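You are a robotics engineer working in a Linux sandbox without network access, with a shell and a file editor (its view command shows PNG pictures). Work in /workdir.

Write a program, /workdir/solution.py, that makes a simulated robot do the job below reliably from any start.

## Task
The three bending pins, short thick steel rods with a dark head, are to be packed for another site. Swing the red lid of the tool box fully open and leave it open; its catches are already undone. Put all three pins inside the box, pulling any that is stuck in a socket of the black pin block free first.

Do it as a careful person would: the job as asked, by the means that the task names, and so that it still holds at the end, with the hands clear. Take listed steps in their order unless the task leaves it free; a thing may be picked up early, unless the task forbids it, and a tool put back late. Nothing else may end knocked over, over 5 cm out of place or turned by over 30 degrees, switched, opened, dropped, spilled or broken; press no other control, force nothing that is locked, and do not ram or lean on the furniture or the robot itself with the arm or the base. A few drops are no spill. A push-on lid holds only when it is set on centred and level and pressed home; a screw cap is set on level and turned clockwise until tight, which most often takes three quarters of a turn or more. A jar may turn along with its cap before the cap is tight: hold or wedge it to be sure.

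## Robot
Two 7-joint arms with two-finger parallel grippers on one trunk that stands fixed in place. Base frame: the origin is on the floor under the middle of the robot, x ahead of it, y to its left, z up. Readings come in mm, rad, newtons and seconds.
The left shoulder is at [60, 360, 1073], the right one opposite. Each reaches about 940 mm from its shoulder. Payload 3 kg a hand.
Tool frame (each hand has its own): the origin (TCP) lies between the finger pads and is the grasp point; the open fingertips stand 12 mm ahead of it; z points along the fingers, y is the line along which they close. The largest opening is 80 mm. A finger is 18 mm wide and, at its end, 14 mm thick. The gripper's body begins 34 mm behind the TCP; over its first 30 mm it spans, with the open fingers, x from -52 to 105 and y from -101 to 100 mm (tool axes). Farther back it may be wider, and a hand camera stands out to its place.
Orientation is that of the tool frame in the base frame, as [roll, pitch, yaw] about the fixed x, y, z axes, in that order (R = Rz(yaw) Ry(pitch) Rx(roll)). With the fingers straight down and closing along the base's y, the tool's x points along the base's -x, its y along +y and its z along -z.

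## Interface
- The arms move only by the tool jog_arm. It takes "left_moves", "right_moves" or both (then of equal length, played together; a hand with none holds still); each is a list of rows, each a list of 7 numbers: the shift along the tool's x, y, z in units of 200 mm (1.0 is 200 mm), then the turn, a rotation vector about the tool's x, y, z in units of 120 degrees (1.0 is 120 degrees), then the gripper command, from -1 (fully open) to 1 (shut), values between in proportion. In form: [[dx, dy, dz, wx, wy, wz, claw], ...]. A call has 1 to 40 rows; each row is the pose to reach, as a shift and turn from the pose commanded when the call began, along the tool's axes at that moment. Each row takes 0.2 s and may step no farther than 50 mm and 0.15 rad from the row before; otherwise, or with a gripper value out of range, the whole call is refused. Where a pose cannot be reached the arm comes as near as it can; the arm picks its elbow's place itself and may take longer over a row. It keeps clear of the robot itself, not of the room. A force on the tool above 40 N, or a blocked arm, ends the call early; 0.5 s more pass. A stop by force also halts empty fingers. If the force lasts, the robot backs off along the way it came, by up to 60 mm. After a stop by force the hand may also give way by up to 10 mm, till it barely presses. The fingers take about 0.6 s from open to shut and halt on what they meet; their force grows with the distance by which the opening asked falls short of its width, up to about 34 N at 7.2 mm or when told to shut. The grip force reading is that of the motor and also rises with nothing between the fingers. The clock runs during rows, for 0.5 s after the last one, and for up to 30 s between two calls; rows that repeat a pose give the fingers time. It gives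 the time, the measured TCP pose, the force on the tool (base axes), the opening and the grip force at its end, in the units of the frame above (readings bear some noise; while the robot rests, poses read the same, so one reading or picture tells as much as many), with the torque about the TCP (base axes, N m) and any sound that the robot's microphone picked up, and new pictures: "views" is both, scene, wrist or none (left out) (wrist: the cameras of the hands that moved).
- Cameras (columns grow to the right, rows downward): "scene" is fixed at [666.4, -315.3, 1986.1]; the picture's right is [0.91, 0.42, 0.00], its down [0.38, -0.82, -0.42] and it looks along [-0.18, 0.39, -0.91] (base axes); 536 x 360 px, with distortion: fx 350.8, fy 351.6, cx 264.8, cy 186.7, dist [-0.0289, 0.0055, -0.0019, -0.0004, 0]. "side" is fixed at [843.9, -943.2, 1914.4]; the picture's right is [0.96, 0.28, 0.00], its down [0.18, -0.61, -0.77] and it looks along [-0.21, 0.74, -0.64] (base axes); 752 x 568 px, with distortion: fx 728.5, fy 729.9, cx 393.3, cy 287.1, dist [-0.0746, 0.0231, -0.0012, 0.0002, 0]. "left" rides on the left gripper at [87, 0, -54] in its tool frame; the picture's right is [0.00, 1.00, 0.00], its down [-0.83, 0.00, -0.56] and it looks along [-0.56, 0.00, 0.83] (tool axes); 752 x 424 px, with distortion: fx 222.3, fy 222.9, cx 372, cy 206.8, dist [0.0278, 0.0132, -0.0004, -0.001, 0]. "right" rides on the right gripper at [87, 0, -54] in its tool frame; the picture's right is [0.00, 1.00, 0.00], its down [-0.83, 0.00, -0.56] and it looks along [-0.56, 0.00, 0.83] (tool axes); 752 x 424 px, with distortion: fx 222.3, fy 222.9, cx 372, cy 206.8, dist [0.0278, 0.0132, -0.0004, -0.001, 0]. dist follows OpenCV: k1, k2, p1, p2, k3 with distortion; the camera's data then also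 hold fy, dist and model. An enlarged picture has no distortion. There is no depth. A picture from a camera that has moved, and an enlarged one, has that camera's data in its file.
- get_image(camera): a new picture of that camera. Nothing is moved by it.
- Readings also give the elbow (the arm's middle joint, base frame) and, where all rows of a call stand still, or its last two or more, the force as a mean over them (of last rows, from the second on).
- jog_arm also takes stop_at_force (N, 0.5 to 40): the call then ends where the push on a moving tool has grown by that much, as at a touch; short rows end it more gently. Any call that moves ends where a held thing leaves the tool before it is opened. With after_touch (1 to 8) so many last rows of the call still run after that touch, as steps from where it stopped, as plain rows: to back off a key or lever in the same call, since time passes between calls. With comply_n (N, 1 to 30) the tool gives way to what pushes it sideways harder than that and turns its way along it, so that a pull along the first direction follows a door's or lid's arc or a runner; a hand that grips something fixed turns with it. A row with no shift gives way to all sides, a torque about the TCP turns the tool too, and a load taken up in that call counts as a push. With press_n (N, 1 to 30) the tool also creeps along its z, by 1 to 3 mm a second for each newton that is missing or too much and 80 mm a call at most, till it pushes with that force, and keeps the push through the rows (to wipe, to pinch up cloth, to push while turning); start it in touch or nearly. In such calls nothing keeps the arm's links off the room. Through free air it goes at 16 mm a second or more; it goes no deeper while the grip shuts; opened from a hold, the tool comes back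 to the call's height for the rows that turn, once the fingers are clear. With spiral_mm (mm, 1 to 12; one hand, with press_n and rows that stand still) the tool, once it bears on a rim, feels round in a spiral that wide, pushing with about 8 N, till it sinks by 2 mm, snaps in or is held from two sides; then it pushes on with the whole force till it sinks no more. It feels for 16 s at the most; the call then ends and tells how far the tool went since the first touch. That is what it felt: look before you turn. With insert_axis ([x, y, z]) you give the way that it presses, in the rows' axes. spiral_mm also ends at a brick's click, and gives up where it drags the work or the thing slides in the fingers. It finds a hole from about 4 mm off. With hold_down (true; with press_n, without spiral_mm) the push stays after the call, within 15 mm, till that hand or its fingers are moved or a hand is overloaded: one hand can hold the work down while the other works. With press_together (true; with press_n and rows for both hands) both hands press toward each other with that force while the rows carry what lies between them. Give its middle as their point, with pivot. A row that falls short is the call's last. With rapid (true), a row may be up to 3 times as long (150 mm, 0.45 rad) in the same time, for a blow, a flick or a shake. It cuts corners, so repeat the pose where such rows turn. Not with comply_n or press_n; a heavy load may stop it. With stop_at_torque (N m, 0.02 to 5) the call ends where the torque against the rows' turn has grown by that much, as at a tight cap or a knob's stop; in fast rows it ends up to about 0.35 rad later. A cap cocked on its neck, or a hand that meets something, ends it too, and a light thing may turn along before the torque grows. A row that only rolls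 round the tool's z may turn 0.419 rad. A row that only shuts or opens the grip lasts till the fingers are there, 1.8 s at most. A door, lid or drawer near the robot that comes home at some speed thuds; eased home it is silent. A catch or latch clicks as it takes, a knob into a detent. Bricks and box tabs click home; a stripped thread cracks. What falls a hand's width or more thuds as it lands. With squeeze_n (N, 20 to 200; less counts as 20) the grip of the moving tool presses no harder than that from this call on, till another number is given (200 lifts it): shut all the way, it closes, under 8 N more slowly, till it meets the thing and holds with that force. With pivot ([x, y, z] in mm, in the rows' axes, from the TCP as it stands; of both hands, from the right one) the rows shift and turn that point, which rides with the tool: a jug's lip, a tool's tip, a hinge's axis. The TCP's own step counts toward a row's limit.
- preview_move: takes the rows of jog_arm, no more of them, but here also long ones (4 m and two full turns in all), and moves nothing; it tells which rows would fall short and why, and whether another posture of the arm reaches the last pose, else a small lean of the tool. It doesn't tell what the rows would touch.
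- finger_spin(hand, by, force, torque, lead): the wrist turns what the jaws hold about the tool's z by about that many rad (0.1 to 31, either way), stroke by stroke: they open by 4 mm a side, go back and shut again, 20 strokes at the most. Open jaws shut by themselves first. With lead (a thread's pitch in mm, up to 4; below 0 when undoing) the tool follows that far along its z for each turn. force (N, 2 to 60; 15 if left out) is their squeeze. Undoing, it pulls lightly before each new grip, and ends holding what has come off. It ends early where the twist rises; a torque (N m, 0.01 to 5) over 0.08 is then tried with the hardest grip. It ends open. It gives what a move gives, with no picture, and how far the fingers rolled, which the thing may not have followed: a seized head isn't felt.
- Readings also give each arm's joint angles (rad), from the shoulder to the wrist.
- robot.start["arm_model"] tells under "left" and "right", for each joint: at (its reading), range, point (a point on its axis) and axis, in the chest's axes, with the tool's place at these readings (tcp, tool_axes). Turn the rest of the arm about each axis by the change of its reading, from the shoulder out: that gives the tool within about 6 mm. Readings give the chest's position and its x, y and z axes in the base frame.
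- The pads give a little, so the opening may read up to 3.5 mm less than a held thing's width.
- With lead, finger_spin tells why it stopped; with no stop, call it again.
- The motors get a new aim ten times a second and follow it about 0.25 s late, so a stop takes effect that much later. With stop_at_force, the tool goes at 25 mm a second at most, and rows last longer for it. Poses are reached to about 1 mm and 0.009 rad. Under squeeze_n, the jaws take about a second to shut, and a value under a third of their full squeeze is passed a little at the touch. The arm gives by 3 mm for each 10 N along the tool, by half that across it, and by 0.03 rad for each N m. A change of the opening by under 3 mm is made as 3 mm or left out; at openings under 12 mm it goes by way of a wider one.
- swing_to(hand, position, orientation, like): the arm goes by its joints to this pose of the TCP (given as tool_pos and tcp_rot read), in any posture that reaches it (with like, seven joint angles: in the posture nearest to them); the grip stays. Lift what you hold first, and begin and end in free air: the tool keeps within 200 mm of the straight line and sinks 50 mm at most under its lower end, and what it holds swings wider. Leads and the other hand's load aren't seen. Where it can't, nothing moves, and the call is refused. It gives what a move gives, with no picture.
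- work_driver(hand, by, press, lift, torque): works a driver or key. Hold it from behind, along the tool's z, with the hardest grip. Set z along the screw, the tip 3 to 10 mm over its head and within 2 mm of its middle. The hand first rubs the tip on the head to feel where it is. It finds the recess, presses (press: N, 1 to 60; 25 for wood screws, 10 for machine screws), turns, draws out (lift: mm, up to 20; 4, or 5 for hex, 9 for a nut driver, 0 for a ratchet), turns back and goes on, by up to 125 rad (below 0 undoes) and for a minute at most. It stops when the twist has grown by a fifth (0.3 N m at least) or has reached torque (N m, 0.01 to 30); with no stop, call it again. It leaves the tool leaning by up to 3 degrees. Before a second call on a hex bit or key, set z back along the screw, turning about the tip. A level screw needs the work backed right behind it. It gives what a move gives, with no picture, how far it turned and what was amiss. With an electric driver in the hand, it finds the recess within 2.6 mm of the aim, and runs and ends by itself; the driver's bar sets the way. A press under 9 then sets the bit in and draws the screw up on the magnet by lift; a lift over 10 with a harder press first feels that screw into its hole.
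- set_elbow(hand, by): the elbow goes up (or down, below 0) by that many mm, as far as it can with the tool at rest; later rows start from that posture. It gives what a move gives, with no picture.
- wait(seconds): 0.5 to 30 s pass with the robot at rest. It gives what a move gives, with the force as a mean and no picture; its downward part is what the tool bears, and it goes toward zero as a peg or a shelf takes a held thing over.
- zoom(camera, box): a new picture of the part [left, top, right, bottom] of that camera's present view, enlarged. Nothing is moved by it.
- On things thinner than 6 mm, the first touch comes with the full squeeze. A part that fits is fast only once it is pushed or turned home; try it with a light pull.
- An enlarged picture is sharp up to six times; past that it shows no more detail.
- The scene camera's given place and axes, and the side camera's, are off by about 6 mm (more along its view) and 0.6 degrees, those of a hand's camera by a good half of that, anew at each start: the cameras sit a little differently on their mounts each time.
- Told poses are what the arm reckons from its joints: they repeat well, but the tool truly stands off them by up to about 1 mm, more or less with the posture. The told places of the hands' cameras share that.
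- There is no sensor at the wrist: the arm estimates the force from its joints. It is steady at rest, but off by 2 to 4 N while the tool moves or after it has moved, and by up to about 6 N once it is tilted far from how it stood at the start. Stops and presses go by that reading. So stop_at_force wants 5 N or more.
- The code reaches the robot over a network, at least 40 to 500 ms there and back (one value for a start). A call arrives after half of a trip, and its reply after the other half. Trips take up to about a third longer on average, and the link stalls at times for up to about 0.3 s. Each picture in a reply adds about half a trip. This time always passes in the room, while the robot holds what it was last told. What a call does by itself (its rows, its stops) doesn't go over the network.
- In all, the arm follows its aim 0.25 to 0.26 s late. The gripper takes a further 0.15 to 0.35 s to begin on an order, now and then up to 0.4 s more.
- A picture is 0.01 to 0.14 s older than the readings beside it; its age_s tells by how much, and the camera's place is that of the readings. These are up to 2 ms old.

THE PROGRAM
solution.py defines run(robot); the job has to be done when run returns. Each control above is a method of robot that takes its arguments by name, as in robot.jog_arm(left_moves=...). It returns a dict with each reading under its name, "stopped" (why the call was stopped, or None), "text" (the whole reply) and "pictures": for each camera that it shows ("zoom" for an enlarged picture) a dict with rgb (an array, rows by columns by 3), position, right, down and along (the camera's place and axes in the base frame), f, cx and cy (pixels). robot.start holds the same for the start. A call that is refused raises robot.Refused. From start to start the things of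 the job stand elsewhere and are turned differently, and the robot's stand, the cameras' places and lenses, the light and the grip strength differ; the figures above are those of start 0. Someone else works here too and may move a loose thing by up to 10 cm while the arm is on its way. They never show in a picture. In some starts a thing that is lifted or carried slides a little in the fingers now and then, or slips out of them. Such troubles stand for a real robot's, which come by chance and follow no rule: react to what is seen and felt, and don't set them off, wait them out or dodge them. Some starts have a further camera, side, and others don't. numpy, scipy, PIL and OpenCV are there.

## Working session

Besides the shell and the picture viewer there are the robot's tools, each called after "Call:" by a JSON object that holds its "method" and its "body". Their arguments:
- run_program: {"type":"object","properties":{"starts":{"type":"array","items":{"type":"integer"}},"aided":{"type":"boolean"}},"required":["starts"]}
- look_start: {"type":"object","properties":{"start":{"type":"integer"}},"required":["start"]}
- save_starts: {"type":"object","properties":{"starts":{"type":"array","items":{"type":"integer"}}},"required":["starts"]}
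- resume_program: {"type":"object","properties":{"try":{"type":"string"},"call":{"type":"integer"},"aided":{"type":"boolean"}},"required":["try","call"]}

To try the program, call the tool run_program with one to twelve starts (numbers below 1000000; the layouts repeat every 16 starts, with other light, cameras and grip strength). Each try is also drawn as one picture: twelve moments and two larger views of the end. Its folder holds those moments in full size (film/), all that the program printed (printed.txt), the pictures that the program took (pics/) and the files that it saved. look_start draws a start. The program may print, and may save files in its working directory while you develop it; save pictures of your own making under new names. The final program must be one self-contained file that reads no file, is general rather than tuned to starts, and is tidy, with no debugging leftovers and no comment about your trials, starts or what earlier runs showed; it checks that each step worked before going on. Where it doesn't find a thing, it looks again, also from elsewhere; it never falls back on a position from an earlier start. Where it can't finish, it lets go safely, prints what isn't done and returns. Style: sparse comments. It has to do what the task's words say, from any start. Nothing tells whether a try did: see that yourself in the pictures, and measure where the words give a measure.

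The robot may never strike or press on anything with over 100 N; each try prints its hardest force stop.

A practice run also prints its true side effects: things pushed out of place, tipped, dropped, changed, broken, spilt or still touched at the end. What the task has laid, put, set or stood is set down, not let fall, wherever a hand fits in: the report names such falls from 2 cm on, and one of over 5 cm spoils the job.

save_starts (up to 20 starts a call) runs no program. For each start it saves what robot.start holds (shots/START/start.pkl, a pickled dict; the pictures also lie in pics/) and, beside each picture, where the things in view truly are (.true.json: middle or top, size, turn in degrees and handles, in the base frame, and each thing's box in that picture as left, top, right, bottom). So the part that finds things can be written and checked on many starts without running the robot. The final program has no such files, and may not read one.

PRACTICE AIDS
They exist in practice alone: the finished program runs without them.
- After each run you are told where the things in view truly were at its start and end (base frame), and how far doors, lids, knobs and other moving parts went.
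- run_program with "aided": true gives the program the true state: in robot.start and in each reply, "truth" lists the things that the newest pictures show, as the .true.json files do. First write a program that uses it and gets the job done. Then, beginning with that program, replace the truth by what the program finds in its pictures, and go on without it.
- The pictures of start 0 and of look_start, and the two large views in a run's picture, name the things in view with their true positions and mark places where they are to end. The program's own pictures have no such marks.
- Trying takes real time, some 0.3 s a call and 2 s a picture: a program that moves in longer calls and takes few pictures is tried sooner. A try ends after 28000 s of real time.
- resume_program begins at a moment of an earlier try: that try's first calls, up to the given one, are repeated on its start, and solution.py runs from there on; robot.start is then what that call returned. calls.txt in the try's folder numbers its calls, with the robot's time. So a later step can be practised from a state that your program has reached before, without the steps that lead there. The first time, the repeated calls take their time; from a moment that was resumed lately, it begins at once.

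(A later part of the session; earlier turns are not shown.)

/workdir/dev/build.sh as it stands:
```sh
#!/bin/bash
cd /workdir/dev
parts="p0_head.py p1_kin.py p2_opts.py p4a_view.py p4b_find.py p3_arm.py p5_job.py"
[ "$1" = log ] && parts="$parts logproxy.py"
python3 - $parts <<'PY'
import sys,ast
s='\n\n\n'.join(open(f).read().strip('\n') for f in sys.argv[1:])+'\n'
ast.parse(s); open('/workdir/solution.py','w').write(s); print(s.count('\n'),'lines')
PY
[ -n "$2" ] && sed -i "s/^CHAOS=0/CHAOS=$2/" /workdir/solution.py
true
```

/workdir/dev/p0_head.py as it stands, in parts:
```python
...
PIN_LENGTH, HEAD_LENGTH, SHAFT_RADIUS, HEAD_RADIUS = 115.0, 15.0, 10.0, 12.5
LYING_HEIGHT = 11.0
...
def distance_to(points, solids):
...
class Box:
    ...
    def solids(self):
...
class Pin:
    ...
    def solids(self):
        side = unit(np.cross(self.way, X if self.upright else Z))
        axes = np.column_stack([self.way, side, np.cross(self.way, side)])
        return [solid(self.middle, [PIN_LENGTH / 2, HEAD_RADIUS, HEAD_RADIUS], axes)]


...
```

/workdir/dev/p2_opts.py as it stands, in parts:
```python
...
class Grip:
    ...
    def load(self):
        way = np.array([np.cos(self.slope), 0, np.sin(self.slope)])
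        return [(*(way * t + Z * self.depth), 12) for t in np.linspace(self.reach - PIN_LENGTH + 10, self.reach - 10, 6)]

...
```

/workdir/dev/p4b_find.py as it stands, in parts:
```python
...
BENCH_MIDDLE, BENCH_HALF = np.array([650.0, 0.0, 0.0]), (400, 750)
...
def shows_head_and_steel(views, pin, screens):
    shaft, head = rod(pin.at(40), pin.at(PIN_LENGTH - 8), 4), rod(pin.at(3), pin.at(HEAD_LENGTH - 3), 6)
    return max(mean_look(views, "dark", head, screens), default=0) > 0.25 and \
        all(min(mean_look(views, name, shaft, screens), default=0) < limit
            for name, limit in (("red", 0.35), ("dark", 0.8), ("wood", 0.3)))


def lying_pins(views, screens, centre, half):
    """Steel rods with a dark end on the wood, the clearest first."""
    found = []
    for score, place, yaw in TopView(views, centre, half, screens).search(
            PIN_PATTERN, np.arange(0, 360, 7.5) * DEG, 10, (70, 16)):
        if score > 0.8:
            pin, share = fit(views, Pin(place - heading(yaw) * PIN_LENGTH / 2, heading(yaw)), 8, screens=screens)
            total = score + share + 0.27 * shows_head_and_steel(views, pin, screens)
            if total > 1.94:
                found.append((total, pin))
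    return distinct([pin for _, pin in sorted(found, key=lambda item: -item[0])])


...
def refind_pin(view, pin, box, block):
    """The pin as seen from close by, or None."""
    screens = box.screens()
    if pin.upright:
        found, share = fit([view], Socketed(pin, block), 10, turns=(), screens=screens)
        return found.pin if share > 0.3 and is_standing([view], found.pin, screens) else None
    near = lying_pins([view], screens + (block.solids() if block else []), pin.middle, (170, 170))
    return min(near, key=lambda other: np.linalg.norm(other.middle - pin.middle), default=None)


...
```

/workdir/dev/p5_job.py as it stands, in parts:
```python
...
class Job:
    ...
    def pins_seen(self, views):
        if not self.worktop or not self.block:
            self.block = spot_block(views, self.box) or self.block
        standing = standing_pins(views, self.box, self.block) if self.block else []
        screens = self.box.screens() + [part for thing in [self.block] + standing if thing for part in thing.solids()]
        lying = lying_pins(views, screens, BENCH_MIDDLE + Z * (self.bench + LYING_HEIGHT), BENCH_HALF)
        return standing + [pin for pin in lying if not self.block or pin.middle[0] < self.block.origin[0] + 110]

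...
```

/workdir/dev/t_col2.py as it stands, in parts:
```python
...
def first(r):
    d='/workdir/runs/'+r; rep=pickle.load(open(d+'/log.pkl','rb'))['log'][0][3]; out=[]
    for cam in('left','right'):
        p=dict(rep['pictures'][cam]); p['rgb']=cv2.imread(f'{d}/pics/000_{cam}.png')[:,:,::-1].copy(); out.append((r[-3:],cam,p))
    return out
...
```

Call:
{"method": "run_program", "body": {"starts": [300,301,302,303,304,305,306,307,308,309,310,311]}}

```text
start 300: the program ran to its end; ended at 235 s after 95 calls; force stops 0; side effects: none; picture: runs/024_start300/film.png
truly, at the start (base frame, mm): tool box lid middle [628.0, 306.0, 1067.0], turned to -0.0 degrees (shut 0.0, open 105.0); bending pin middle [748.0, -180.0, 965.0], turned 0.0 degrees; tool box middle [629.0, 306.0, 963.0], turned -100.0 degrees; bending pin middle [748.0, -80.0, 965.0], turned 0.0 degrees; bending pin middle [570.0, -267.0, 910.0], turned 0.0 degrees; right tool box catch middle [481.0, 218.0, 986.0], turned to 90.0 degrees (shut 0.0, open 90.0)
truly, at the end (base frame, mm): tool box lid middle [805.0, 277.0, 1118.0], turned to 105.0 degrees (shut 0.0, open 105.0); bending pin middle [624.0, 283.0, 914.0], turned 79.0 degrees; tool box middle [630.0, 307.0, 963.0], turned -100.0 degrees; bending pin middle [623.0, 231.0, 915.0], turned -101.0 degrees; bending pin middle [658.0, 329.0, 914.0], turned 81.0 degrees; vice jaw middle [408.0, 510.0, 970.0], slid to -0.0 (shut 0.0, open 80.0)
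truly, parts that move: tool box lid turns from 0 (shut) to 105 (open) degrees: -0 at the start, -0 to 105 on the way, 105 at the end; right tool box catch turns from 0 (shut) to 90 (open) degrees: 90 at the start, 90 to 90 on the way, 90 at the end; left tool box catch turns from 0 (shut) to 90 (open) degrees: 90 at the start, 90 to 90 on the way, 90 at the end; anti-spatter spray bottle trigger turns from 0 (shut) to 20 (open) degrees: -0 at the start, -0 to -0 on the way, -0 at the end; vice jaw slides from 0 (shut) to 80 (open) mm: -0 at the start, -0 to -0 on the way, -0 at the end; vice screw bar turns from 0 (shut) to 200 (open) degrees: -0 at the start, -0 to -0 on the way, -0 at the end; left workbench drawer slides from 0 (shut) to 415 (open) mm: 0 at the start, 0 to 0 on the way, 0 at the end; right workbench drawer slides from 0 (shut) to 415 (open) mm: 0 at the start, 0 to 0 on the way, 0 at the end
Done: the lid is open and the pins are in the box

start 301: the program ran to its end; ended at 282 s after 133 calls; force stops 0; side effects: none; picture: runs/024_start301/film.png
truly, at the start (base frame, mm): tool box lid middle [621.0, 146.0, 1067.0], turned to -0.0 degrees (shut 0.0, open 105.0); bending pin middle [798.0, -180.0, 965.0], turned 0.0 degrees; tool box middle [621.0, 145.0, 963.0], turned -177.0 degrees; bending pin middle [798.0, -80.0, 965.0], turned 0.0 degrees; bending pin middle [620.0, -267.0, 910.0], turned 0.0 degrees
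truly, at the end (base frame, mm): tool box lid middle [630.0, -33.0, 1118.0], turned to 105.0 degrees (shut 0.0, open 105.0); bending pin middle [563.0, 138.0, 915.0], turned 25.0 degrees; tool box middle [622.0, 144.0, 963.0], turned -177.0 degrees; bending pin middle [676.0, 123.0, 914.0], turned 3.0 degrees; bending pin middle [629.0, 160.0, 915.0], turned 3.0 degrees; vice screw bar middle [383.0, 510.0, 946.0], turned to -0.0 degrees (shut 0.0, open 200.0); vice jaw middle [458.0, 510.0, 970.0], slid to -0.0 (shut 0.0, open 80.0)
truly, parts that move: tool box lid turns from 0 (shut) to 105 (open) degrees: -0 at the start, -0 to 105 on the way, 105 at the end; right tool box catch turns from 0 (shut) to 90 (open) degrees: 90 at the start, 90 to 90 on the way, 90 at the end; left tool box catch turns from 0 (shut) to 90 (open) degrees: 90 at the start, 90 to 90 on the way, 90 at the end; vice jaw slides from 0 (shut) to 80 (open) mm: -0 at the start, -0 to -0 on the way, -0 at the end; vice screw bar turns from 0 (shut) to 200 (open) degrees: -0 at the start, -0 to -0 on the way, -0 at the end; anti-spatter spray bottle trigger turns from 0 (shut) to 20 (open) degrees: -0 at the start, -0 to -0 on the way, -0 at the end
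Trouble: the pin has been moved
Done: the lid is open and the pins are in the box

start 302: the program ran to its end; ended at 334 s after 139 calls; force stops 0; side effects: none; picture: runs/024_start302/film.png
truly, at the start (base frame, mm): tool box lid middle [572.0, 317.0, 1067.0], turned to -0.0 degrees (shut 0.0, open 105.0); bending pin middle [748.0, -180.0, 965.0], turned 0.0 degrees; tool box middle [572.0, 316.0, 963.0], turned -177.0 degrees; bending pin middle [748.0, -80.0, 965.0], turned 0.0 degrees; bending pin middle [570.0, -267.0, 910.0], turned 0.0 degrees
truly, at the end (base frame, mm): tool box lid middle [579.0, 137.0, 1118.0], turned to 105.0 degrees (shut 0.0, open 105.0); bending pin middle [565.0, 312.0, 915.0], turned 160.0 degrees; tool box middle [570.0, 315.0, 963.0], turned -177.0 degrees; bending pin middle [494.0, 308.0, 915.0], turned -179.0 degrees; bending pin middle [637.0, 333.0, 914.0], turned -178.0 degrees; right tool box catch middle [452.0, 441.0, 986.0], turned to 90.0 degrees (shut 0.0, open 90.0); vice jaw middle [408.0, 510.0, 970.0], slid to -0.0 (shut 0.0, open 80.0); vice screw bar middle [333.0, 510.0, 946.0], turned to -0.0 degrees (shut 0.0, open 200.0)
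truly, parts that move: tool box lid turns from 0 (shut) to 105 (open) degrees: -0 at the start, -0 to 105 on the way, 105 at the end; right tool box catch turns from 0 (shut) to 90 (open) degrees: 90 at the start, 90 to 90 on the way, 90 at the end; left tool box catch turns from 0 (shut) to 90 (open) degrees: 90 at the start, 90 to 90 on the way, 90 at the end; vice jaw slides from 0 (shut) to 80 (open) mm: -0 at the start, -0 to -0 on the way, -0 at the end; anti-spatter spray bottle trigger turns from 0 (shut) to 20 (open) degrees: -0 at the start, -0 to -0 on the way, -0 at the end; vice screw bar turns from 0 (shut) to 200 (open) degrees: -0 at the start, -0 to -0 on the way, -0 at the end; parts scale tare button slides from 0 (shut) to 2 (open) mm: -0 at the start, -0 to -0 on the way, -0 at the end
Trouble: the pin has been moved
Done: the lid is open and the pins are in the box

start 303: the program ran to its end; ended at 214 s after 97 calls; force stops 0; side effects: none; picture: runs/024_start303/film.png
truly, at the start (base frame, mm): tool box lid middle [519.0, 95.0, 1067.0], turned to -0.0 degrees (shut 0.0, open 105.0); bending pin middle [748.0, -230.0, 965.0], turned 0.0 degrees; tool box middle [520.0, 95.0, 963.0], turned -95.0 degrees; bending pin middle [748.0, -130.0, 965.0], turned 0.0 degrees; bending pin middle [570.0, -317.0, 910.0], turned 0.0 degrees; left tool box catch middle [399.0, 218.0, 986.0], turned to 90.0 degrees (shut 0.0, open 90.0)
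truly, at the end (base frame, mm): tool box lid middle [698.0, 81.0, 1118.0], turned to 105.0 degrees (shut 0.0, open 105.0); bending pin middle [519.0, 19.0, 915.0], turned 87.0 degrees; tool box middle [521.0, 96.0, 963.0], turned -95.0 degrees; bending pin middle [525.0, 113.0, 915.0], turned 85.0 degrees; bending pin middle [500.0, 69.0, 914.0], turned 85.0 degrees; vice jaw middle [408.0, 460.0, 970.0], slid to -0.0 (shut 0.0, open 80.0); vice screw bar middle [333.0, 460.0, 946.0], turned to -0.0 degrees (shut 0.0, open 200.0)
truly, parts that move: tool box lid turns from 0 (shut) to 105 (open) degrees: -0 at the start, -0 to 105 on the way, 105 at the end; left tool box catch turns from 0 (shut) to 90 (open) degrees: 90 at the start, 90 to 90 on the way, 90 at the end; right tool box catch turns from 0 (shut) to 90 (open) degrees: 90 at the start, 90 to 90 on the way, 90 at the end; vice jaw slides from 0 (shut) to 80 (open) mm: -0 at the start, -0 to -0 on the way, -0 at the end; vice screw bar turns from 0 (shut) to 200 (open) degrees: -0 at the start, -0 to -0 on the way, -0 at the end; anti-spatter spray bottle trigger turns from 0 (shut) to 20 (open) degrees: -0 at the start, -0 to -0 on the way, -0 at the end
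Done: the lid is open and the pins are in the box

start 304: the program ran to its end; ended at 227 s after 102 calls; force stops 0; side effects: none; picture: runs/024_start304/film.png
truly, at the start (base frame, mm): tool box lid middle [643.0, 109.0, 1067.0], turned to -0.0 degrees (shut 0.0, open 105.0); bending pin middle [798.0, -130.0, 965.0], turned 0.0 degrees; tool box middle [643.0, 110.0, 963.0], turned 0.0 degrees; bending pin middle [798.0, -30.0, 965.0], turned 0.0 degrees; bending pin middle [620.0, -217.0, 910.0], turned 0.0 degrees; left tool box catch middle [532.0, -23.0, 986.0], turned to 90.0 degrees (shut 0.0, open 90.0)
truly, at the end (base frame, mm): tool box lid middle [640.0, 289.0, 1118.0], turned to 105.0 degrees (shut 0.0, open 105.0); bending pin middle [632.0, 110.0, 915.0], turned -158.0 degrees; tool box middle [642.0, 112.0, 963.0], turned 0.0 degrees; bending pin middle [699.0, 131.0, 915.0], turned -179.0 degrees; bending pin middle [566.0, 128.0, 914.0], turned -179.0 degrees
truly, parts that move: tool box lid turns from 0 (shut) to 105 (open) degrees: -0 at the start, -0 to 105 on the way, 105 at the end; left tool box catch turns from 0 (shut) to 90 (open) degrees: 90 at the start, 90 to 90 on the way, 90 at the end; right tool box catch turns from 0 (shut) to 90 (open) degrees: 90 at the start, 90 to 90 on the way, 90 at the end; vice jaw slides from 0 (shut) to 80 (open) mm: -0 at the start, -0 to -0 on the way, -0 at the end; anti-spatter spray bottle trigger turns from 0 (shut) to 20 (open) degrees: -0 at the start, -0 to -0 on the way, -0 at the end
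Done: the lid is open and the pins are in the box

start 305: the program ran to its end; ended at 251 s after 101 calls; force stops 0; side effects: none; picture: runs/024_start305/film.png
truly, at the start (base frame, mm): tool box lid middle [472.0, 111.0, 1067.0], turned to -0.0 degrees (shut 0.0, open 105.0); bending pin middle [698.0, -180.0, 965.0], turned 0.0 degrees; tool box middle [473.0, 111.0, 963.0], turned -91.0 degrees; bending pin middle [698.0, -80.0, 965.0], turned 0.0 degrees; bending pin middle [520.0, -267.0, 910.0], turned 0.0 degrees; spattered gas nozzle middle [698.0, -390.0, 1022.0], turned 0.0 degrees; left tool box catch middle [344.0, 226.0, 986.0], turned to 90.0 degrees (shut 0.0, open 90.0)
truly, at the end (base frame, mm): tool box lid middle [651.0, 108.0, 1118.0], turned to 105.0 degrees (shut 0.0, open 105.0); bending pin middle [476.0, 83.0, 915.0], turned 89.0 degrees; tool box middle [474.0, 113.0, 963.0], turned -91.0 degrees; bending pin middle [478.0, 150.0, 915.0], turned 109.0 degrees; bending pin middle [453.0, 38.0, 915.0], turned 88.0 degrees; vice jaw middle [358.0, 510.0, 970.0], slid to -0.0 (shut 0.0, open 80.0); vice screw bar middle [283.0, 510.0, 946.0], turned to -0.0 degrees (shut 0.0, open 200.0)
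truly, parts that move: tool box lid turns from 0 (shut) to 105 (open) degrees: -0 at the start, -0 to 105 on the way, 105 at the end; left tool box catch turns from 0 (shut) to 90 (open) degrees: 90 at the start, 90 to 90 on the way, 90 at the end; right tool box catch turns from 0 (shut) to 90 (open) degrees: 90 at the start, 90 to 90 on the way, 90 at the end; vice jaw slides from 0 (shut) to 80 (open) mm: -0 at the start, -0 to -0 on the way, -0 at the end; vice screw bar turns from 0 (shut) to 200 (open) degrees: -0 at the start, -0 to -0 on the way, -0 at the end; left workbench drawer slides from 0 (shut) to 415 (open) mm: 0 at the start, 0 to 0 on the way, 0 at the end; anti-spatter spray bottle trigger turns from 0 (shut) to 20 (open) degrees: -0 at the start, -0 to -0 on the way, -0 at the end
Done: the lid is open and the pins are in the box

start 306: the program ran to its end; ended at 216 s after 102 calls; force stops 0; side effects: none; picture: runs/024_start306/film.png
truly, at the start (base frame, mm): tool box lid middle [511.0, 193.0, 1067.0], turned to -0.0 degrees (shut 0.0, open 105.0); bending pin middle [698.0, -180.0, 965.0], turned 0.0 degrees; tool box middle [513.0, 193.0, 963.0], turned -110.0 degrees; bending pin middle [698.0, -80.0, 965.0], turned 0.0 degrees; bending pin middle [520.0, -267.0, 910.0], turned 0.0 degrees; right tool box catch middle [350.0, 133.0, 986.0], turned to 90.0 degrees (shut 0.0, open 90.0)
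truly, at the end (base frame, mm): tool box lid middle [679.0, 132.0, 1118.0], turned to 105.0 degrees (shut 0.0, open 105.0); bending pin middle [510.0, 171.0, 915.0], turned 70.0 degrees; tool box middle [513.0, 194.0, 963.0], turned -110.0 degrees; bending pin middle [527.0, 219.0, 914.0], turned 69.0 degrees; bending pin middle [471.0, 137.0, 914.0], turned 69.0 degrees; vice jaw middle [358.0, 510.0, 970.0], slid to -0.0 (shut 0.0, open 80.0); vice screw bar middle [283.0, 510.0, 946.0], turned to -0.0 degrees (shut 0.0, open 200.0); left tool box catch middle [428.0, 345.0, 986.0], turned to 90.0 degrees (shut 0.0, open 90.0)
truly, parts that move: tool box lid turns from 0 (shut) to 105 (open) degrees: -0 at the start, -0 to 105 on the way, 105 at the end; right tool box catch turns from 0 (shut) to 90 (open) degrees: 90 at the start, 90 to 90 on the way, 90 at the end; left tool box catch turns from 0 (shut) to 90 (open) degrees: 90 at the start, 90 to 90 on the way, 90 at the end; vice jaw slides from 0 (shut) to 80 (open) mm: -0 at the start, -0 to -0 on the way, -0 at the end; vice screw bar turns from 0 (shut) to 200 (open) degrees: -0 at the start, -0 to -0 on the way, -0 at the end; anti-spatter spray bottle trigger turns from 0 (shut) to 20 (open) degrees: -0 at the start, -0 to -0 on the way, -0 at the end
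Done: the lid is open and the pins are in the box

start 307: the program ran to its end; ended at 429 s after 188 calls; force stops 0; side effects: none; picture: runs/024_start307/film.png
truly, at the start (base frame, mm): tool box lid middle [559.0, 191.0, 1067.0], turned to -0.0 degrees (shut 0.0, open 105.0); bending pin middle [748.0, -180.0, 965.0], turned 0.0 degrees; tool box middle [559.0, 190.0, 963.0], turned 171.0 degrees; bending pin middle [748.0, -80.0, 965.0], turned 0.0 degrees; bending pin middle [570.0, -267.0, 910.0], turned 0.0 degrees
truly, at the end (base frame, mm): tool box lid middle [530.0, 14.0, 1118.0], turned to 105.0 degrees (shut 0.0, open 105.0); bending pin middle [512.0, 214.0, 914.0], turned 172.0 degrees; tool box middle [558.0, 189.0, 963.0], turned 171.0 degrees; bending pin middle [556.0, 194.0, 914.0], turned 170.0 degrees; bending pin middle [604.0, 185.0, 914.0], turned 170.0 degrees; vice jaw middle [408.0, 510.0, 970.0], slid to -0.0 (shut 0.0, open 80.0); vice screw bar middle [333.0, 510.0, 946.0], turned to -0.0 degrees (shut 0.0, open 200.0)
truly, parts that move: tool box lid turns from 0 (shut) to 105 (open) degrees: -0 at the start, -0 to 105 on the way, 105 at the end; right tool box catch turns from 0 (shut) to 90 (open) degrees: 90 at the start, 90 to 90 on the way, 90 at the end; left tool box catch turns from 0 (shut) to 90 (open) degrees: 90 at the start, 90 to 90 on the way, 90 at the end; vice jaw slides from 0 (shut) to 80 (open) mm: -0 at the start, -0 to -0 on the way, -0 at the end; vice screw bar turns from 0 (shut) to 200 (open) degrees: -0 at the start, -0 to -0 on the way, -0 at the end; anti-spatter spray bottle trigger turns from 0 (shut) to 20 (open) degrees: -0 at the start, -0 to -0 on the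 way, -0 at the end; parts scale tare button slides from 0 (shut) to 2 (open) mm: -0 at the start, -0 to -0 on the way, -0 at the end
Trouble: the pin is not where it was
Done: the lid is open and the pins are in the box

start 308: the program ran to its end; ended at 239 s after 102 calls; force stops 0; side effects: none; picture: runs/024_start308/film.png
truly, at the start (base frame, mm): tool box lid middle [522.0, 226.0, 1067.0], turned to -0.0 degrees (shut 0.0, open 105.0); bending pin middle [698.0, -130.0, 965.0], turned 0.0 degrees; tool box middle [521.0, 226.0, 963.0], turned 66.0 degrees; bending pin middle [698.0, -30.0, 965.0], turned 0.0 degrees; bending pin middle [520.0, -217.0, 910.0], turned 0.0 degrees
truly, at the end (base frame, mm): tool box lid middle [359.0, 300.0, 1118.0], turned to 105.0 degrees (shut 0.0, open 105.0); bending pin middle [486.0, 154.0, 915.0], turned -113.0 degrees; tool box middle [521.0, 226.0, 963.0], turned 65.0 degrees; bending pin middle [508.0, 201.0, 915.0], turned 64.0 degrees; bending pin middle [549.0, 238.0, 915.0], turned -114.0 degrees; vice jaw middle [358.0, 560.0, 970.0], slid to -0.0 (shut 0.0, open 80.0); vice screw bar middle [283.0, 560.0, 946.0], turned to -0.0 degrees (shut 0.0, open 200.0)
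truly, parts that move: tool box lid turns from 0 (shut) to 105 (open) degrees: -0 at the start, -0 to 105 on the way, 105 at the end; right tool box catch turns from 0 (shut) to 90 (open) degrees: 90 at the start, 90 to 90 on the way, 90 at the end; left tool box catch turns from 0 (shut) to 90 (open) degrees: 90 at the start, 90 to 90 on the way, 90 at the end; vice jaw slides from 0 (shut) to 80 (open) mm: -0 at the start, -0 to -0 on the way, -0 at the end; vice screw bar turns from 0 (shut) to 200 (open) degrees: -0 at the start, -0 to -0 on the way, -0 at the end; anti-spatter spray bottle trigger turns from 0 (shut) to 20 (open) degrees: -0 at the start, -0 to -0 on the way, -0 at the end
Done: the lid is open and the pins are in the box

start 309: the program ran to its end; ended at 246 s after 98 calls; force stops 0; side effects: none; picture: runs/024_start309/film.png
truly, at the start (base frame, mm): tool box lid middle [560.0, 232.0, 1067.0], turned to -0.0 degrees (shut 0.0, open 105.0); bending pin middle [748.0, -230.0, 965.0], turned 0.0 degrees; tool box middle [559.0, 234.0, 963.0], turned 15.0 degrees; bending pin middle [748.0, -130.0, 965.0], turned 0.0 degrees; bending pin middle [570.0, -317.0, 910.0], turned 0.0 degrees
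truly, at the end (base frame, mm): tool box lid middle [513.0, 405.0, 1118.0], turned to 105.0 degrees (shut 0.0, open 105.0); bending pin middle [545.0, 230.0, 915.0], turned -165.0 degrees; tool box middle [559.0, 234.0, 963.0], turned 15.0 degrees; bending pin middle [484.0, 213.0, 914.0], turned 13.0 degrees; bending pin middle [593.0, 221.0, 915.0], turned 15.0 degrees; vice jaw middle [408.0, 460.0, 970.0], slid to -0.0 (shut 0.0, open 80.0); vice screw bar middle [333.0, 460.0, 946.0], turned to -0.0 degrees (shut 0.0, open 200.0)
truly, parts that move: tool box lid turns from 0 (shut) to 105 (open) degrees: -0 at the start, -0 to 105 on the way, 105 at the end; left tool box catch turns from 0 (shut) to 90 (open) degrees: 90 at the start, 90 to 90 on the way, 90 at the end; right tool box catch turns from 0 (shut) to 90 (open) degrees: 90 at the start, 90 to 90 on the way, 90 at the end; vice jaw slides from 0 (shut) to 80 (open) mm: -0 at the start, -0 to -0 on the way, -0 at the end; vice screw bar turns from 0 (shut) to 200 (open) degrees: -0 at the start, -0 to -0 on the way, -0 at the end; anti-spatter spray bottle trigger turns from 0 (shut) to 20 (open) degrees: -0 at the start, -0 to -0 on the way, -0 at the end
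Done: the lid is open and the pins are in the box

start 310: the program ran to its end; ended at 381 s after 165 calls; force stops 0; side effects: none; picture: runs/024_start310/film.png
truly, at the start (base frame, mm): tool box lid middle [560.0, 180.0, 1067.0], turned to -0.0 degrees (shut 0.0, open 105.0); bending pin middle [748.0, -230.0, 965.0], turned 0.0 degrees; tool box middle [560.0, 179.0, 963.0], turned 157.0 degrees; bending pin middle [748.0, -130.0, 965.0], turned 0.0 degrees; bending pin middle [570.0, -317.0, 910.0], turned 0.0 degrees
truly, at the end (base frame, mm): tool box lid middle [491.0, 16.0, 1118.0], turned to 105.0 degrees (shut 0.0, open 105.0); bending pin middle [505.0, 224.0, 914.0], turned 159.0 degrees; tool box middle [559.0, 180.0, 963.0], turned 157.0 degrees; bending pin middle [600.0, 183.0, 915.0], turned -20.0 degrees; bending pin middle [557.0, 204.0, 914.0], turned -23.0 degrees; vice jaw middle [408.0, 460.0, 970.0], slid to -0.0 (shut 0.0, open 80.0); vice screw bar middle [333.0, 460.0, 946.0], turned to -0.0 degrees (shut 0.0, open 200.0)
truly, parts that move: tool box lid turns from 0 (shut) to 105 (open) degrees: -0 at the start, -0 to 105 on the way, 105 at the end; right tool box catch turns from 0 (shut) to 90 (open) degrees: 90 at the start, 90 to 90 on the way, 90 at the end; left tool box catch turns from 0 (shut) to 90 (open) degrees: 90 at the start, 90 to 90 on the way, 90 at the end; anti-spatter spray bottle trigger turns from 0 (shut) to 20 (open) degrees: -0 at the start, -0 to -0 on the way, -0 at the end; vice jaw slides from 0 (shut) to 80 (open) mm: -0 at the start, -0 to -0 on the way, -0 at the end; vice screw bar turns from 0 (shut) to 200 (open) degrees: -0 at the start, -0 to -0 on the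 way, -0 at the end
Done: the lid is open and the pins are in the box

start 311: the program ran to its end; ended at 261 s after 109 calls; force stops 0; side effects: none; picture: runs/024_start311/film.png
truly, at the start (base frame, mm): tool box lid middle [592.0, 217.0, 1067.0], turned to -0.0 degrees (shut 0.0, open 105.0); bending pin middle [748.0, -230.0, 965.0], turned 0.0 degrees; tool box middle [592.0, 218.0, 963.0], turned -6.0 degrees; bending pin middle [748.0, -130.0, 965.0], turned 0.0 degrees; bending pin middle [570.0, -317.0, 910.0], turned 0.0 degrees
truly, at the end (base frame, mm): tool box lid middle [597.0, 370.0, 1118.0], turned to 105.0 degrees (shut 0.0, open 105.0); bending pin middle [577.0, 194.0, 915.0], turned 159.0 degrees; tool box middle [585.0, 193.0, 963.0], turned -4.0 degrees; bending pin middle [511.0, 204.0, 915.0], turned -6.0 degrees; bending pin middle [616.0, 172.0, 914.0], turned 156.0 degrees; vice jaw middle [408.0, 460.0, 970.0], slid to 0.0 (shut 0.0, open 80.0); vice screw bar middle [333.0, 460.0, 946.0], turned to 0.0 degrees (shut 0.0, open 200.0)
truly, parts that move: tool box lid turns from 0 (shut) to 105 (open) degrees: -0 at the start, -0 to 105 on the way, 105 at the end; right tool box catch turns from 0 (shut) to 90 (open) degrees: 90 at the start, 90 to 90 on the way, 90 at the end; left tool box catch turns from 0 (shut) to 90 (open) degrees: 90 at the start, 90 to 90 on the way, 90 at the end; anti-spatter spray bottle trigger turns from 0 (shut) to 20 (open) degrees: -0 at the start, -0 to -0 on the way, -0 at the end; vice jaw slides from 0 (shut) to 80 (open) mm: -0 at the start, -0 to -0 on the way, 0 at the end; vice screw bar turns from 0 (shut) to 200 (open) degrees: -0 at the start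, -0 to -0 on the way, 0 at the end
Done: the lid is open and the pins are in the box
```

View /workdir/runs/024_start311/film.png

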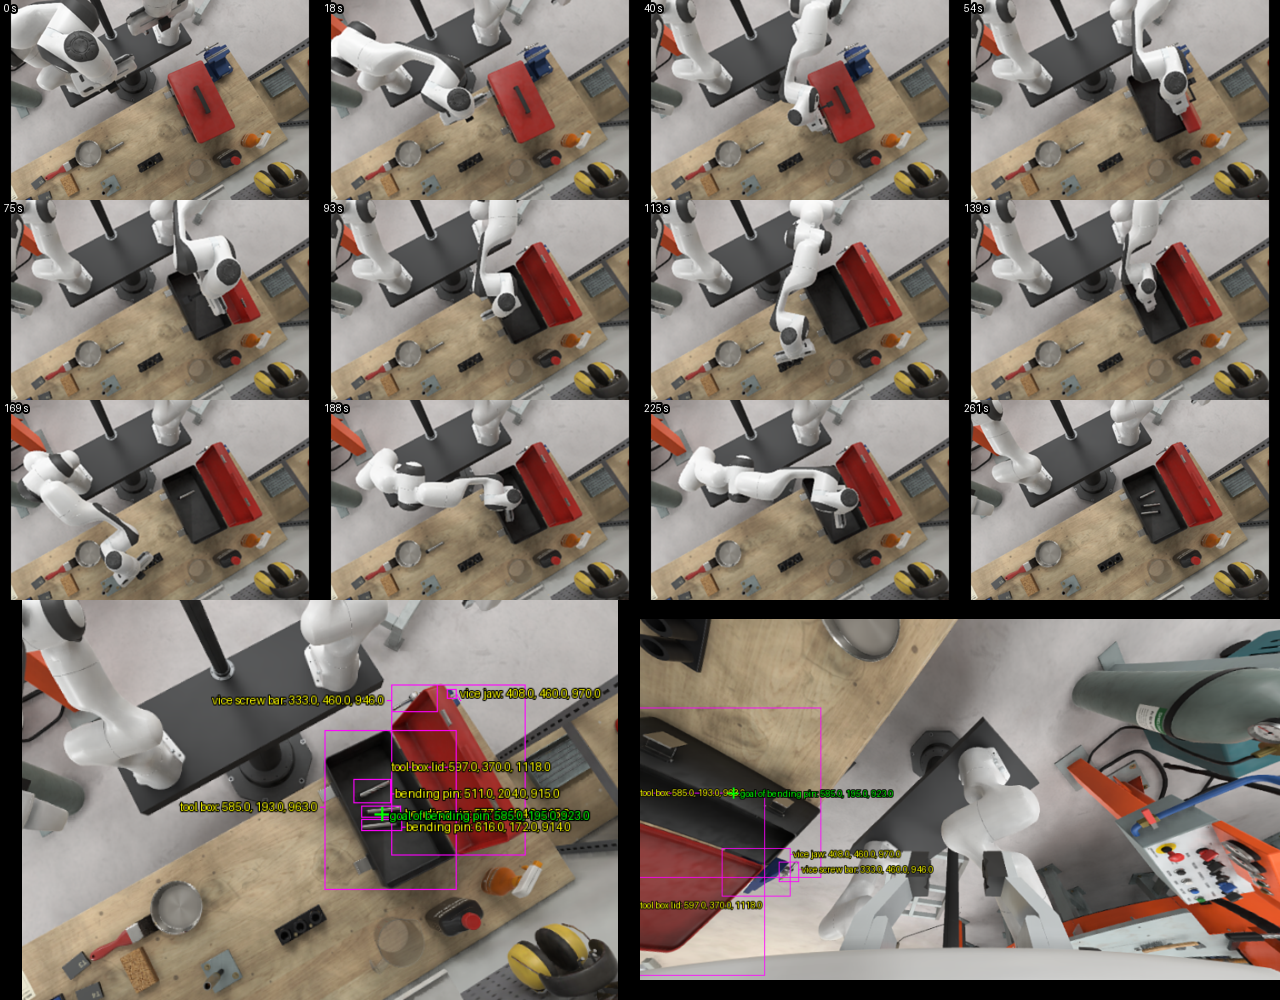

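```bash
cd /workdir/dev; cp ../solution.py final_024.py; cat t_cand4.py; python3 events.py 019_start1107 | cut -c1-150; cat ../runs/019_start1107/printed.txt
```

```text
src=open('/workdir/dev/t_cand2.py').read()
a=src.index('def feats'); b=src.index('out=[]\nfor r,g')
src=src[:a]+'''def feats(views,screens,centre,half,true,kind,e):
    P=lying_pins(views,screens,centre,half)
    if blk is None: return []
    P=[p for p in P if p.middle[0]<blk[0]+110]
    for p in P:
        if min([np.linalg.norm(c-p.middle) for c in true],default=999)>12: print('FALSE',e['run'],e['i'],kind,p.middle-blk)
    for c in true:
        if min([np.linalg.norm(c-p.middle) for p in P],default=999)>12 and not tbox(e).covers(c) and (np.abs(c-centre)[:2]<half).all(): print('MISS',e['run'],e['i'],kind,c-blk)
    return [1]
'''+src[b:].replace("pickle.dump(out,open(f'cands{sys.argv[1]}.pkl','wb')); ","")
exec(src)
019_start1107 cpu 88 max 8
   4 l take_stock [(570, -267, 910), (748, -180, 965), (748, -80, 965)]
   48 l lay/travel ['heard: thud']
   54 l take_stock [(580, 143, 915), (748, -180, 965), (748, -80, 965)]
   75 l take_stock [(580, 143, 915), (712, -144, 911), (748, -80, 965)]
   126 r lay [(580, 143, 915), (582, -212, 911), (712, -144, 911)]
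   164 l lay [(484, 221, 1095), (580, 143, 915), (712, -144, 911)]
   168 l lay [(485, 222, 914), (580, 143, 915), (712, -144, 911)]
chaos drop at [ 566.  203. 1102.]
Trouble: the pin slipped out of the fingers
chaos drop at [ 678. -190. 1050.]
Trouble: the pin slipped out of the fingers
Not done: only 2 of the 3 pins are in the box
```

```bash
cd /workdir/dev; cat t_slips.py; python3 t_slips.py 2>&1 | cut -c1-150 | tail -50
```

```text
import pickle,glob,numpy as np
np.set_printoptions(precision=0,suppress=True,linewidth=200)
tot=0;N=0;carries=0
for d in sorted(glob.glob('/workdir/runs/0*')):
    if d.split('/')[-1]<'009' or not glob.glob(d+'/log.pkl'): continue
    L=pickle.load(open(d+'/log.pkl','rb'))['log']; prev=L[0][3]; N+=1; n=0; held=None
    for i,(name,st,kw,rep,cpu) in enumerate(L):
        h=kw.get('hand') or ('left' if 'left_moves' in kw else 'right')
        if h+'_opening' not in rep or name=='get_image': continue
        if 'pick/set_fingers' in st and 14<rep[h+'_opening']<29: held=(rep['clock'],np.array(rep[h+'_tool_pos'])); n+=1; carries+=1
        if 14<prev[h+'_opening']<29 and rep[h+'_opening']<10:
            end=None
            for x in L[i:]:
                if x[0]=='get_image' and 'truth' in x[3]:
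                    P=[tuple(int(v) for v in o['centre']) for o in x[3]['truth'] if o['name']=='bending pin']
                    if len(P)==3: end=[p for p in P if p[2]!=965 and p[2] not in(914,915) and p not in known]; break
            print(d.split('/')[-1],'carry',n,h[0],st.split('/')[3:5],f"t {prev['clock']-held[0]:.1f}..{rep['clock']-held[0]:.1f}",held[1],np.array(prev[h+'_tool_pos']),np.array(rep[h+'_tool_pos']),end)
        if name!='get_image': prev=rep
        known=[]
print(N,carries)
009_start208 carry 2 r ['lay', 'travel'] t 4.5..6.4 [ 620. -222.  914.] [ 607. -216.  967.] [ 642. -156. 1001.] [(627, -161, 911)]
009_start211 carry 1 l ['pick', 'pull_free'] t 0.0..1.7 [ 570. -263.  918.] [ 570. -263.  918.] [ 570. -263.  951.] [(575, -266, 911)]
009_start211 carry 2 r ['lay', 'jog'] t 36.7..39.5 [748. -79. 995.] [ 625. -150. 1056.] [ 626. -150.  996.] None
009_start213 carry 3 r ['pick', 'pull_free'] t 0.0..2.3 [ 570. -322.  914.] [ 570. -322.  914.] [ 570. -322.  963.] [(604, -312, 911)]
010_start219 carry 1 r ['lay', 'travel'] t 5.4..6.6 [ 570. -310.  914.] [ 588. -322.  963.] [ 574. -220. 1018.] [(642, -210, 911)]
010_start222 carry 3 l ['lay', 'travel'] t 6.0..7.4 [ 569. -268.  916.] [ 532. -200. 1142.] [ 556. -154. 1167.] [(560, -20, 911)]
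010_start222 carry 4 l ['pick', 'pull_free'] t 0.0..3.0 [566. -26. 914.] [566. -26. 914.] [567. -26. 964.] [(558, -8, 911)]
011_start224 carry 2 r ['pick', 'pull_free'] t 0.0..2.5 [ 700. -247.  914.] [ 700. -247.  914.] [ 700. -247.  961.] [(703, -234, 911)]
011_start230 carry 5 l ['lay', 'travel'] t 2.6..5.8 [ 584. -142.  916.] [ 585. -142.  966.] [ 591. -161. 1101.] [(688, -275, 911)]
011_start230 carry 7 l ['lay', 'travel'] t 2.5..5.7 [ 579. -157.  914.] [ 579. -157.  964.] [ 533. -204. 1098.] [(538, -181, 911)]
011_start234 carry 2 l ['pick', 'pull_free'] t 0.0..1.7 [ 570. -269.  915.] [ 570. -269.  915.] [ 570. -269.  948.] [(572, -267, 911)]
011_start243 carry 3 l ['pick', 'pull_free'] t 0.0..1.6 [ 573. -183.  916.] [ 573. -183.  916.] [ 574. -183.  939.] [(580, -180, 910)]
018_start1054 carry 2 l ['lay', 'travel'] t 2.9..6.6 [ 748. -181.  996.] [ 748. -180. 1050.] [ 617. -226. 1268.] [(539, 177, 11), (570, -267, 911)]
018_start1057 carry 1 r ['lay', 'travel'] t 5.7..7.2 [ 521. -260.  914.] [ 516. -239. 1020.] [ 490. -163. 1054.] [(366, -163, 911)]
018_start8 carry 2 l ['pick', 'pull_free'] t 0.0..1.8 [ 570. -279.  920.] [ 570. -279.  920.] [ 570. -280.  954.] [(579, -264, 911)]
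019_start1104 carry 1 r ['pick', 'pull_free'] t 0.0..2.4 [ 619. -226.  913.] [ 619. -226.  913.] [ 619. -226.  962.] [(641, -213, 911)]
020_start1120 carry 2 r ['pick', 'pull_free'] t 0.0..2.7 [ 620. -226.  914.] [ 620. -226.  914.] [ 620. -226.  964.] [(622, -212, 911)]
020_start1133 carry 1 r ['pick', 'pull_free'] t 0.0..1.6 [ 664. -303.  914.] [ 664. -303.  914.] [ 665. -302.  941.] [(663, -295, 910)]
020_start1133 carry 4 r ['pick', 'pull_free'] t 0.0..2.8 [ 558. -245.  915.] [ 558. -245.  915.] [ 558. -244.  964.] [(549, -255, 911), (663, -295, 91
020_start1133 carry 5 l ['pick', 'pull_free'] t 0.0..2.4 [ 542. -252.  917.] [ 542. -252.  917.] [ 542. -252.  960.] [(558, -230, 911), (663, -295, 91
020_start1133 carry 8 l ['lay', 'travel'] t 2.7..6.7 [ 593. -190.  917.] [ 594. -189.  967.] [ 562. -177. 1204.] [(527, -332, 911)]
020_start1133 carry 9 r ['pick', 'pull_free'] t 0.0..2.7 [ 536. -333.  923.] [ 536. -333.  923.] [ 534. -331.  968.] [(516, -322, 911)]
021_start1133 carry 2 r ['pick', 'pull_free'] t 0.0..2.5 [ 536. -330.  927.] [ 536. -330.  927.] [ 536. -329.  970.] [(531, -332, 910)]
79 316
```

```bash
cd /workdir/dev; cp p4b_find.py p4b_find.bak; (python3 t_cand4.py 0 > /tmp/c0a.txt 2>&1 & python3 t_cand4.py 1 > /tmp/c1a.txt 2>&1; wait); python3 - <<'E'
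def sub(f,a,b):
    s=open(f).read(); assert s.count(a)==1,(f,a,s.count(a)); open(f,'w').write(s.replace(a,b))
sub('p4b_find.py','''            total = score + share + 0.27 * shows_head_and_steel(views, pin, screens)
''','''            one_flank_hidden = distance_to(pin.middle, screens) < 20
            total = score + share + (0.27 + 0.4 * one_flank_hidden) * shows_head_and_steel(views, pin, screens)
''')
E
(python3 t_cand4.py 0 > /tmp/c0b.txt 2>&1 & python3 t_cand4.py 1 > /tmp/c1b.txt 2>&1; wait); cat /tmp/c0a.txt /tmp/c1a.txt | cut -c1-90 | tail -30; echo; diff <(cat /tmp/c0a.txt /tmp/c1a.txt) <(cat /tmp/c0b.txt /tmp/c1b.txt) | cut -c1-90 | tail -30
```

```text
MISS 018_start1054 86 s3 [-209.  307. -954.]
MISS 018_start1054 86 s3 [-209.  307. -954.]
MISS 018_start1054 89 s4 [-209.  307. -954.]
MISS 018_start1054 89 s4 [-209.  307. -954.]
MISS 018_start1054 89 s4 [-209.  307. -954.]
MISS 018_start1054 89 s4 [-209.  307. -954.]
MISS 018_start1054 91 s5 [-209.  307. -954.]
MISS 018_start1054 91 s5 [-209.  307. -954.]
MISS 018_start1054 91 s5 [-209.  307. -954.]
MISS 018_start1054 91 s5 [-209.  307. -954.]
MISS 018_start1054 91 s5 [-209.  307. -954.]
MISS 018_start1057 89 s2 [-332.  -33.  -54.]
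MISS 018_start1057 89 s2 [-332.  -33.  -54.]
MISS 018_start1057 92 s3 [-332.  -33.  -54.]
MISS 018_start1057 92 s3 [-332.  -33.  -54.]
MISS 018_start1057 92 s3 [-332.  -33.  -54.]
112
MISS 009_start211 74 s4 [-125. -190.  -54.]
MISS 009_start211 77 s5 [-173. -136.  -54.]
MISS 009_start211 77 s5 [-173. -136.  -54.]
MISS 009_start211 77 s5 [-173. -136.  -54.]
MISS 009_start211 77 s5 [-125. -190.  -54.]
MISS 009_start211 77 s5 [-125. -190.  -54.]
MISS 009_start211 68 c [-125. -190.  -54.]
MISS 010_start215 90 c [-147.  -51.  -54.]
MISS 010_start219 80 c [-106.  -30.  -54.]
MISS 010_start219 82 c [-106.  -30.  -54.]
MISS 012_start259 51 c [-124. -120.  -54.]
MISS 012_start259 53 c [-124. -120.  -54.]
113

2a3
> FALSE 010_start222 103 s2 [-23.56 344.8  -54.  ]
```

```bash
cd /workdir/dev; cp p4b_find.bak p4b_find.py; python3 - <<'E'
def sub(f,a,b):
    s=open(f).read(); assert s.count(a)==1,(f,a,s.count(a)); open(f,'w').write(s.replace(a,b))
sub('p4b_find.py','''def lying_pins(views, screens, centre, half):
    """Steel rods with a dark end on the wood, the clearest first."""
    found = []
''','''def lying_pins(views, screens, block, centre, half):
    """Steel rods with a dark end on the wood, the clearest first. Against the block, only one flank shows."""
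    found, beside = [], block.solids() if block else []
    screens = screens + beside
''')
sub('p4b_find.py','''            total = score + share + 0.27 * shows_head_and_steel(views, pin, screens)
''','''            bonus = 0.67 if distance_to(pin.middle, beside) < 20 else 0.27
            total = score + share + bonus * shows_head_and_steel(views, pin, screens)
''')
sub('p4b_find.py','''lying_pins([view], screens + (block.solids() if block else []), pin.middle, (170, 170))''','''lying_pins([view], screens, block, pin.middle, (170, 170))''')
sub('p5_job.py','''        screens = self.box.screens() + [part for thing in [self.block] + standing if thing for part in thing.solids()]
        lying = lying_pins(views, screens, BENCH_MIDDLE + Z * (self.bench + LYING_HEIGHT), BENCH_HALF)
''','''        screens = self.box.screens() + [part for pin in standing for part in pin.solids()]
        lying = lying_pins(views, screens, self.block, BENCH_MIDDLE + Z * (self.bench + LYING_HEIGHT), BENCH_HALF)
''')
sub('p2_opts.py','''        return [(*(way * t + Z * self.depth), 12) for t in np.linspace(self.reach - PIN_LENGTH + 10, self.reach - 10, 6)]''','''        return [(*(way * (self.reach - t) + Z * self.depth), 12) for t in np.linspace(10, PIN_LENGTH - 10, 6)]''')
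E
./build.sh log; sed -n 70,76p ../runs/019_start1107/calls.txt; python3 showlog.py 019_start1107 66 75 | cut -c1-150; cat t_cand2.py | tail -22
```

```text
1665 lines
70 168.3 s swing_to
71 170.0 s swing_to
72 172.4 s swing_to
73 174.3 s swing_to
74 176.7 s swing_to
75 177.0 s get_image
76 180.0 s swing_to
66 160.1 swin r attempt/next_step/lay/travel cpu1.0 p[ 729 -183 1050] F[ 0  0 -3] op18.7 dq0.01
67 161.4 swin r attempt/next_step/lay/travel cpu0.0 p[ 678 -190 1050] F[ 0 -1 -2] op18.7 dq0.02
68 163.4 jog_ r attempt/next_step/lay/travel cpu0.0 p[ 679 -189 1050] F[-1 -1  0] op35.8 n4
69 165.8 jog_ r attempt/next_step/lay/travel cpu0.0 p[ 679 -189 1050] F[-1 -1  0] op0.0 n6
70 168.3 swin r attempt/next_step/take_stock/find_box/look_at_box/look/park/travel cpu0.2 p[ 628 -317 1241] F[ 0 -1 -1] op0.0 dq0.10
71 170.0 swin r attempt/next_step/take_stock/find_box/look_at_box/look/park/travel cpu0.0 p[ 464 -447 1340] F[ 1  0 -1] op0.0 dq0.01
72 172.4 swin r attempt/next_step/take_stock/find_box/look_at_box/look/park/travel cpu0.0 p[ 279 -471 1380] F[ 0 -1  0] op0.0 dq0.02
73 174.3 swin l attempt/next_step/take_stock/find_box/look_at_box/look/travel cpu0.2 p[ 444  396 1361] F[-1  0 -1] op79.9 dq0.00
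74 176.7 swin l attempt/next_step/take_stock/find_box/look_at_box/look/travel cpu0.0 p[ 562  221 1301] F[-1 -1  0] op79.9 dq0.02
75  get_ l attempt/next_step/take_stock/find_box/look_at_box/look cpu0.0 [[712, -144, 911], [748, -80, 965], [580, 143, 915]]
for r,g in groupby(E,key=lambda e:e['run']):
    g=list(g); sv=[e for e in g if 'look_over' in e['tag']]; cl=[e for e in g if 'aim_at' in e['tag']]
    st={tuple(o['centre']) for e in sv[:3] for o in e['truth'] if o['name']=='bending pin' and 940<o['centre'][2]<990}; blk=np.mean(list(st),0) if len(st)==2 else None
    def scr(es):
        T=[o for e in es for o in e['truth']]; box=tbox(es[-1]); s=box.screens()
        for o in T:
            if o['name']=='bending pin' and o['centre'][2]>940 and o['centre'][2]<990: s+=Pin(np.array(o['centre'])+Z*57.5,-Z).solids()
        if blk is not None: s+=[solid([*blk[:2],900],[25,74,45])]
        return s,[np.array(o['centre'],float) for o in T if o['name']=='bending pin' and o['centre'][2]<925]
    groups=[]
    for e in sv:
        if groups and e['i']-groups[-1][-1]['i']<14: groups[-1].append(e)
        else: groups.append([e])
    for G in groups:
        vs=[mk(e) for e in G]
        for n in range(2,len(G)+1):
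            s,true=scr(G[:n]); out+=feats(vs[:n],s,BENCH_MIDDLE+Z*911,BENCH_HALF,true,f's{n}',G[n-1])
    for e in cl:
        s,true=scr([e]); v=mk(e); c=v.place+v.axes[:,2]*100; 
        t=[x for x in true if np.linalg.norm(x[:2]-c[:2])<120]
        if t: out+=feats([v],s,t[0],(170,170),true,'c',e)
pickle.dump(out,open(f'cands{sys.argv[1]}.pkl','wb')); print(len(out))
```

Call:
{"method": "resume_program", "body": {"try": "019_start1107", "call": 74, "aided": true}}

```text
start 1107: the program ran to its end; ended at 315 s after 58 calls; force stops 0; side effects: pin was dropped, not set down; pin was dropped, not set down; bending pin was let fall 10 cm into its place; bending pin was let fall 16 cm into its place; picture: runs/025_start1107/film.png
truly, at the start (base frame, mm): tool box lid middle [559.0, 191.0, 1067.0], turned to -0.0 degrees (shut 0.0, open 105.0); bending pin middle [748.0, -180.0, 965.0], turned 0.0 degrees; tool box middle [559.0, 190.0, 963.0], turned 171.0 degrees; bending pin middle [748.0, -80.0, 965.0], turned 0.0 degrees; bending pin middle [570.0, -267.0, 910.0], turned 0.0 degrees
truly, at the end (base frame, mm): tool box lid middle [530.0, 14.0, 1118.0], turned to 105.0 degrees (shut 0.0, open 105.0); bending pin middle [712.0, -144.0, 911.0], turned -178.0 degrees; tool box middle [559.0, 189.0, 963.0], turned 171.0 degrees; bending pin middle [485.0, 223.0, 915.0], turned 153.0 degrees; bending pin middle [580.0, 143.0, 915.0], turned 170.0 degrees; vice jaw middle [408.0, 510.0, 970.0], slid to -0.0 (shut 0.0, open 80.0); vice screw bar middle [333.0, 510.0, 946.0], turned to -0.0 degrees (shut 0.0, open 200.0)
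truly, parts that move: tool box lid turns from 0 (shut) to 105 (open) degrees: -0 at the start, -0 to 105 on the way, 105 at the end; right tool box catch turns from 0 (shut) to 90 (open) degrees: 90 at the start, 90 to 90 on the way, 90 at the end; left tool box catch turns from 0 (shut) to 90 (open) degrees: 90 at the start, 90 to 90 on the way, 90 at the end; vice jaw slides from 0 (shut) to 80 (open) mm: -0 at the start, -0 to -0 on the way, -0 at the end; vice screw bar turns from 0 (shut) to 200 (open) degrees: -0 at the start, -0 to -0 on the way, -0 at the end; anti-spatter spray bottle trigger turns from 0 (shut) to 20 (open) degrees: -0 at the start, -0 to -0 on the way, -0 at the end
resumed ['chest position', 'chest axes', 'arm_model']
Trouble: no pin can be taken to the box
Trouble: no pin can be taken to the box
Trouble: no pin can be taken to the box
Trouble: no pin can be taken to the box
Trouble: no pin can be taken to the box
Trouble: no pin can be taken to the box
Trouble: no pin can be taken to the box
Trouble: no pin can be taken to the box
Trouble: no pin can be taken to the box
Trouble: no pin can be taken to the box
Trouble: no pin can be taken to the box
Trouble: no pin can be taken to the box
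Trouble: no pin can be taken to the box
Trouble: no pin can be taken to the box
Trouble: no pin can be taken to the box
Trouble: no pin can be taken to the box
Not done: only 2 of the 3 pins are in the box
```

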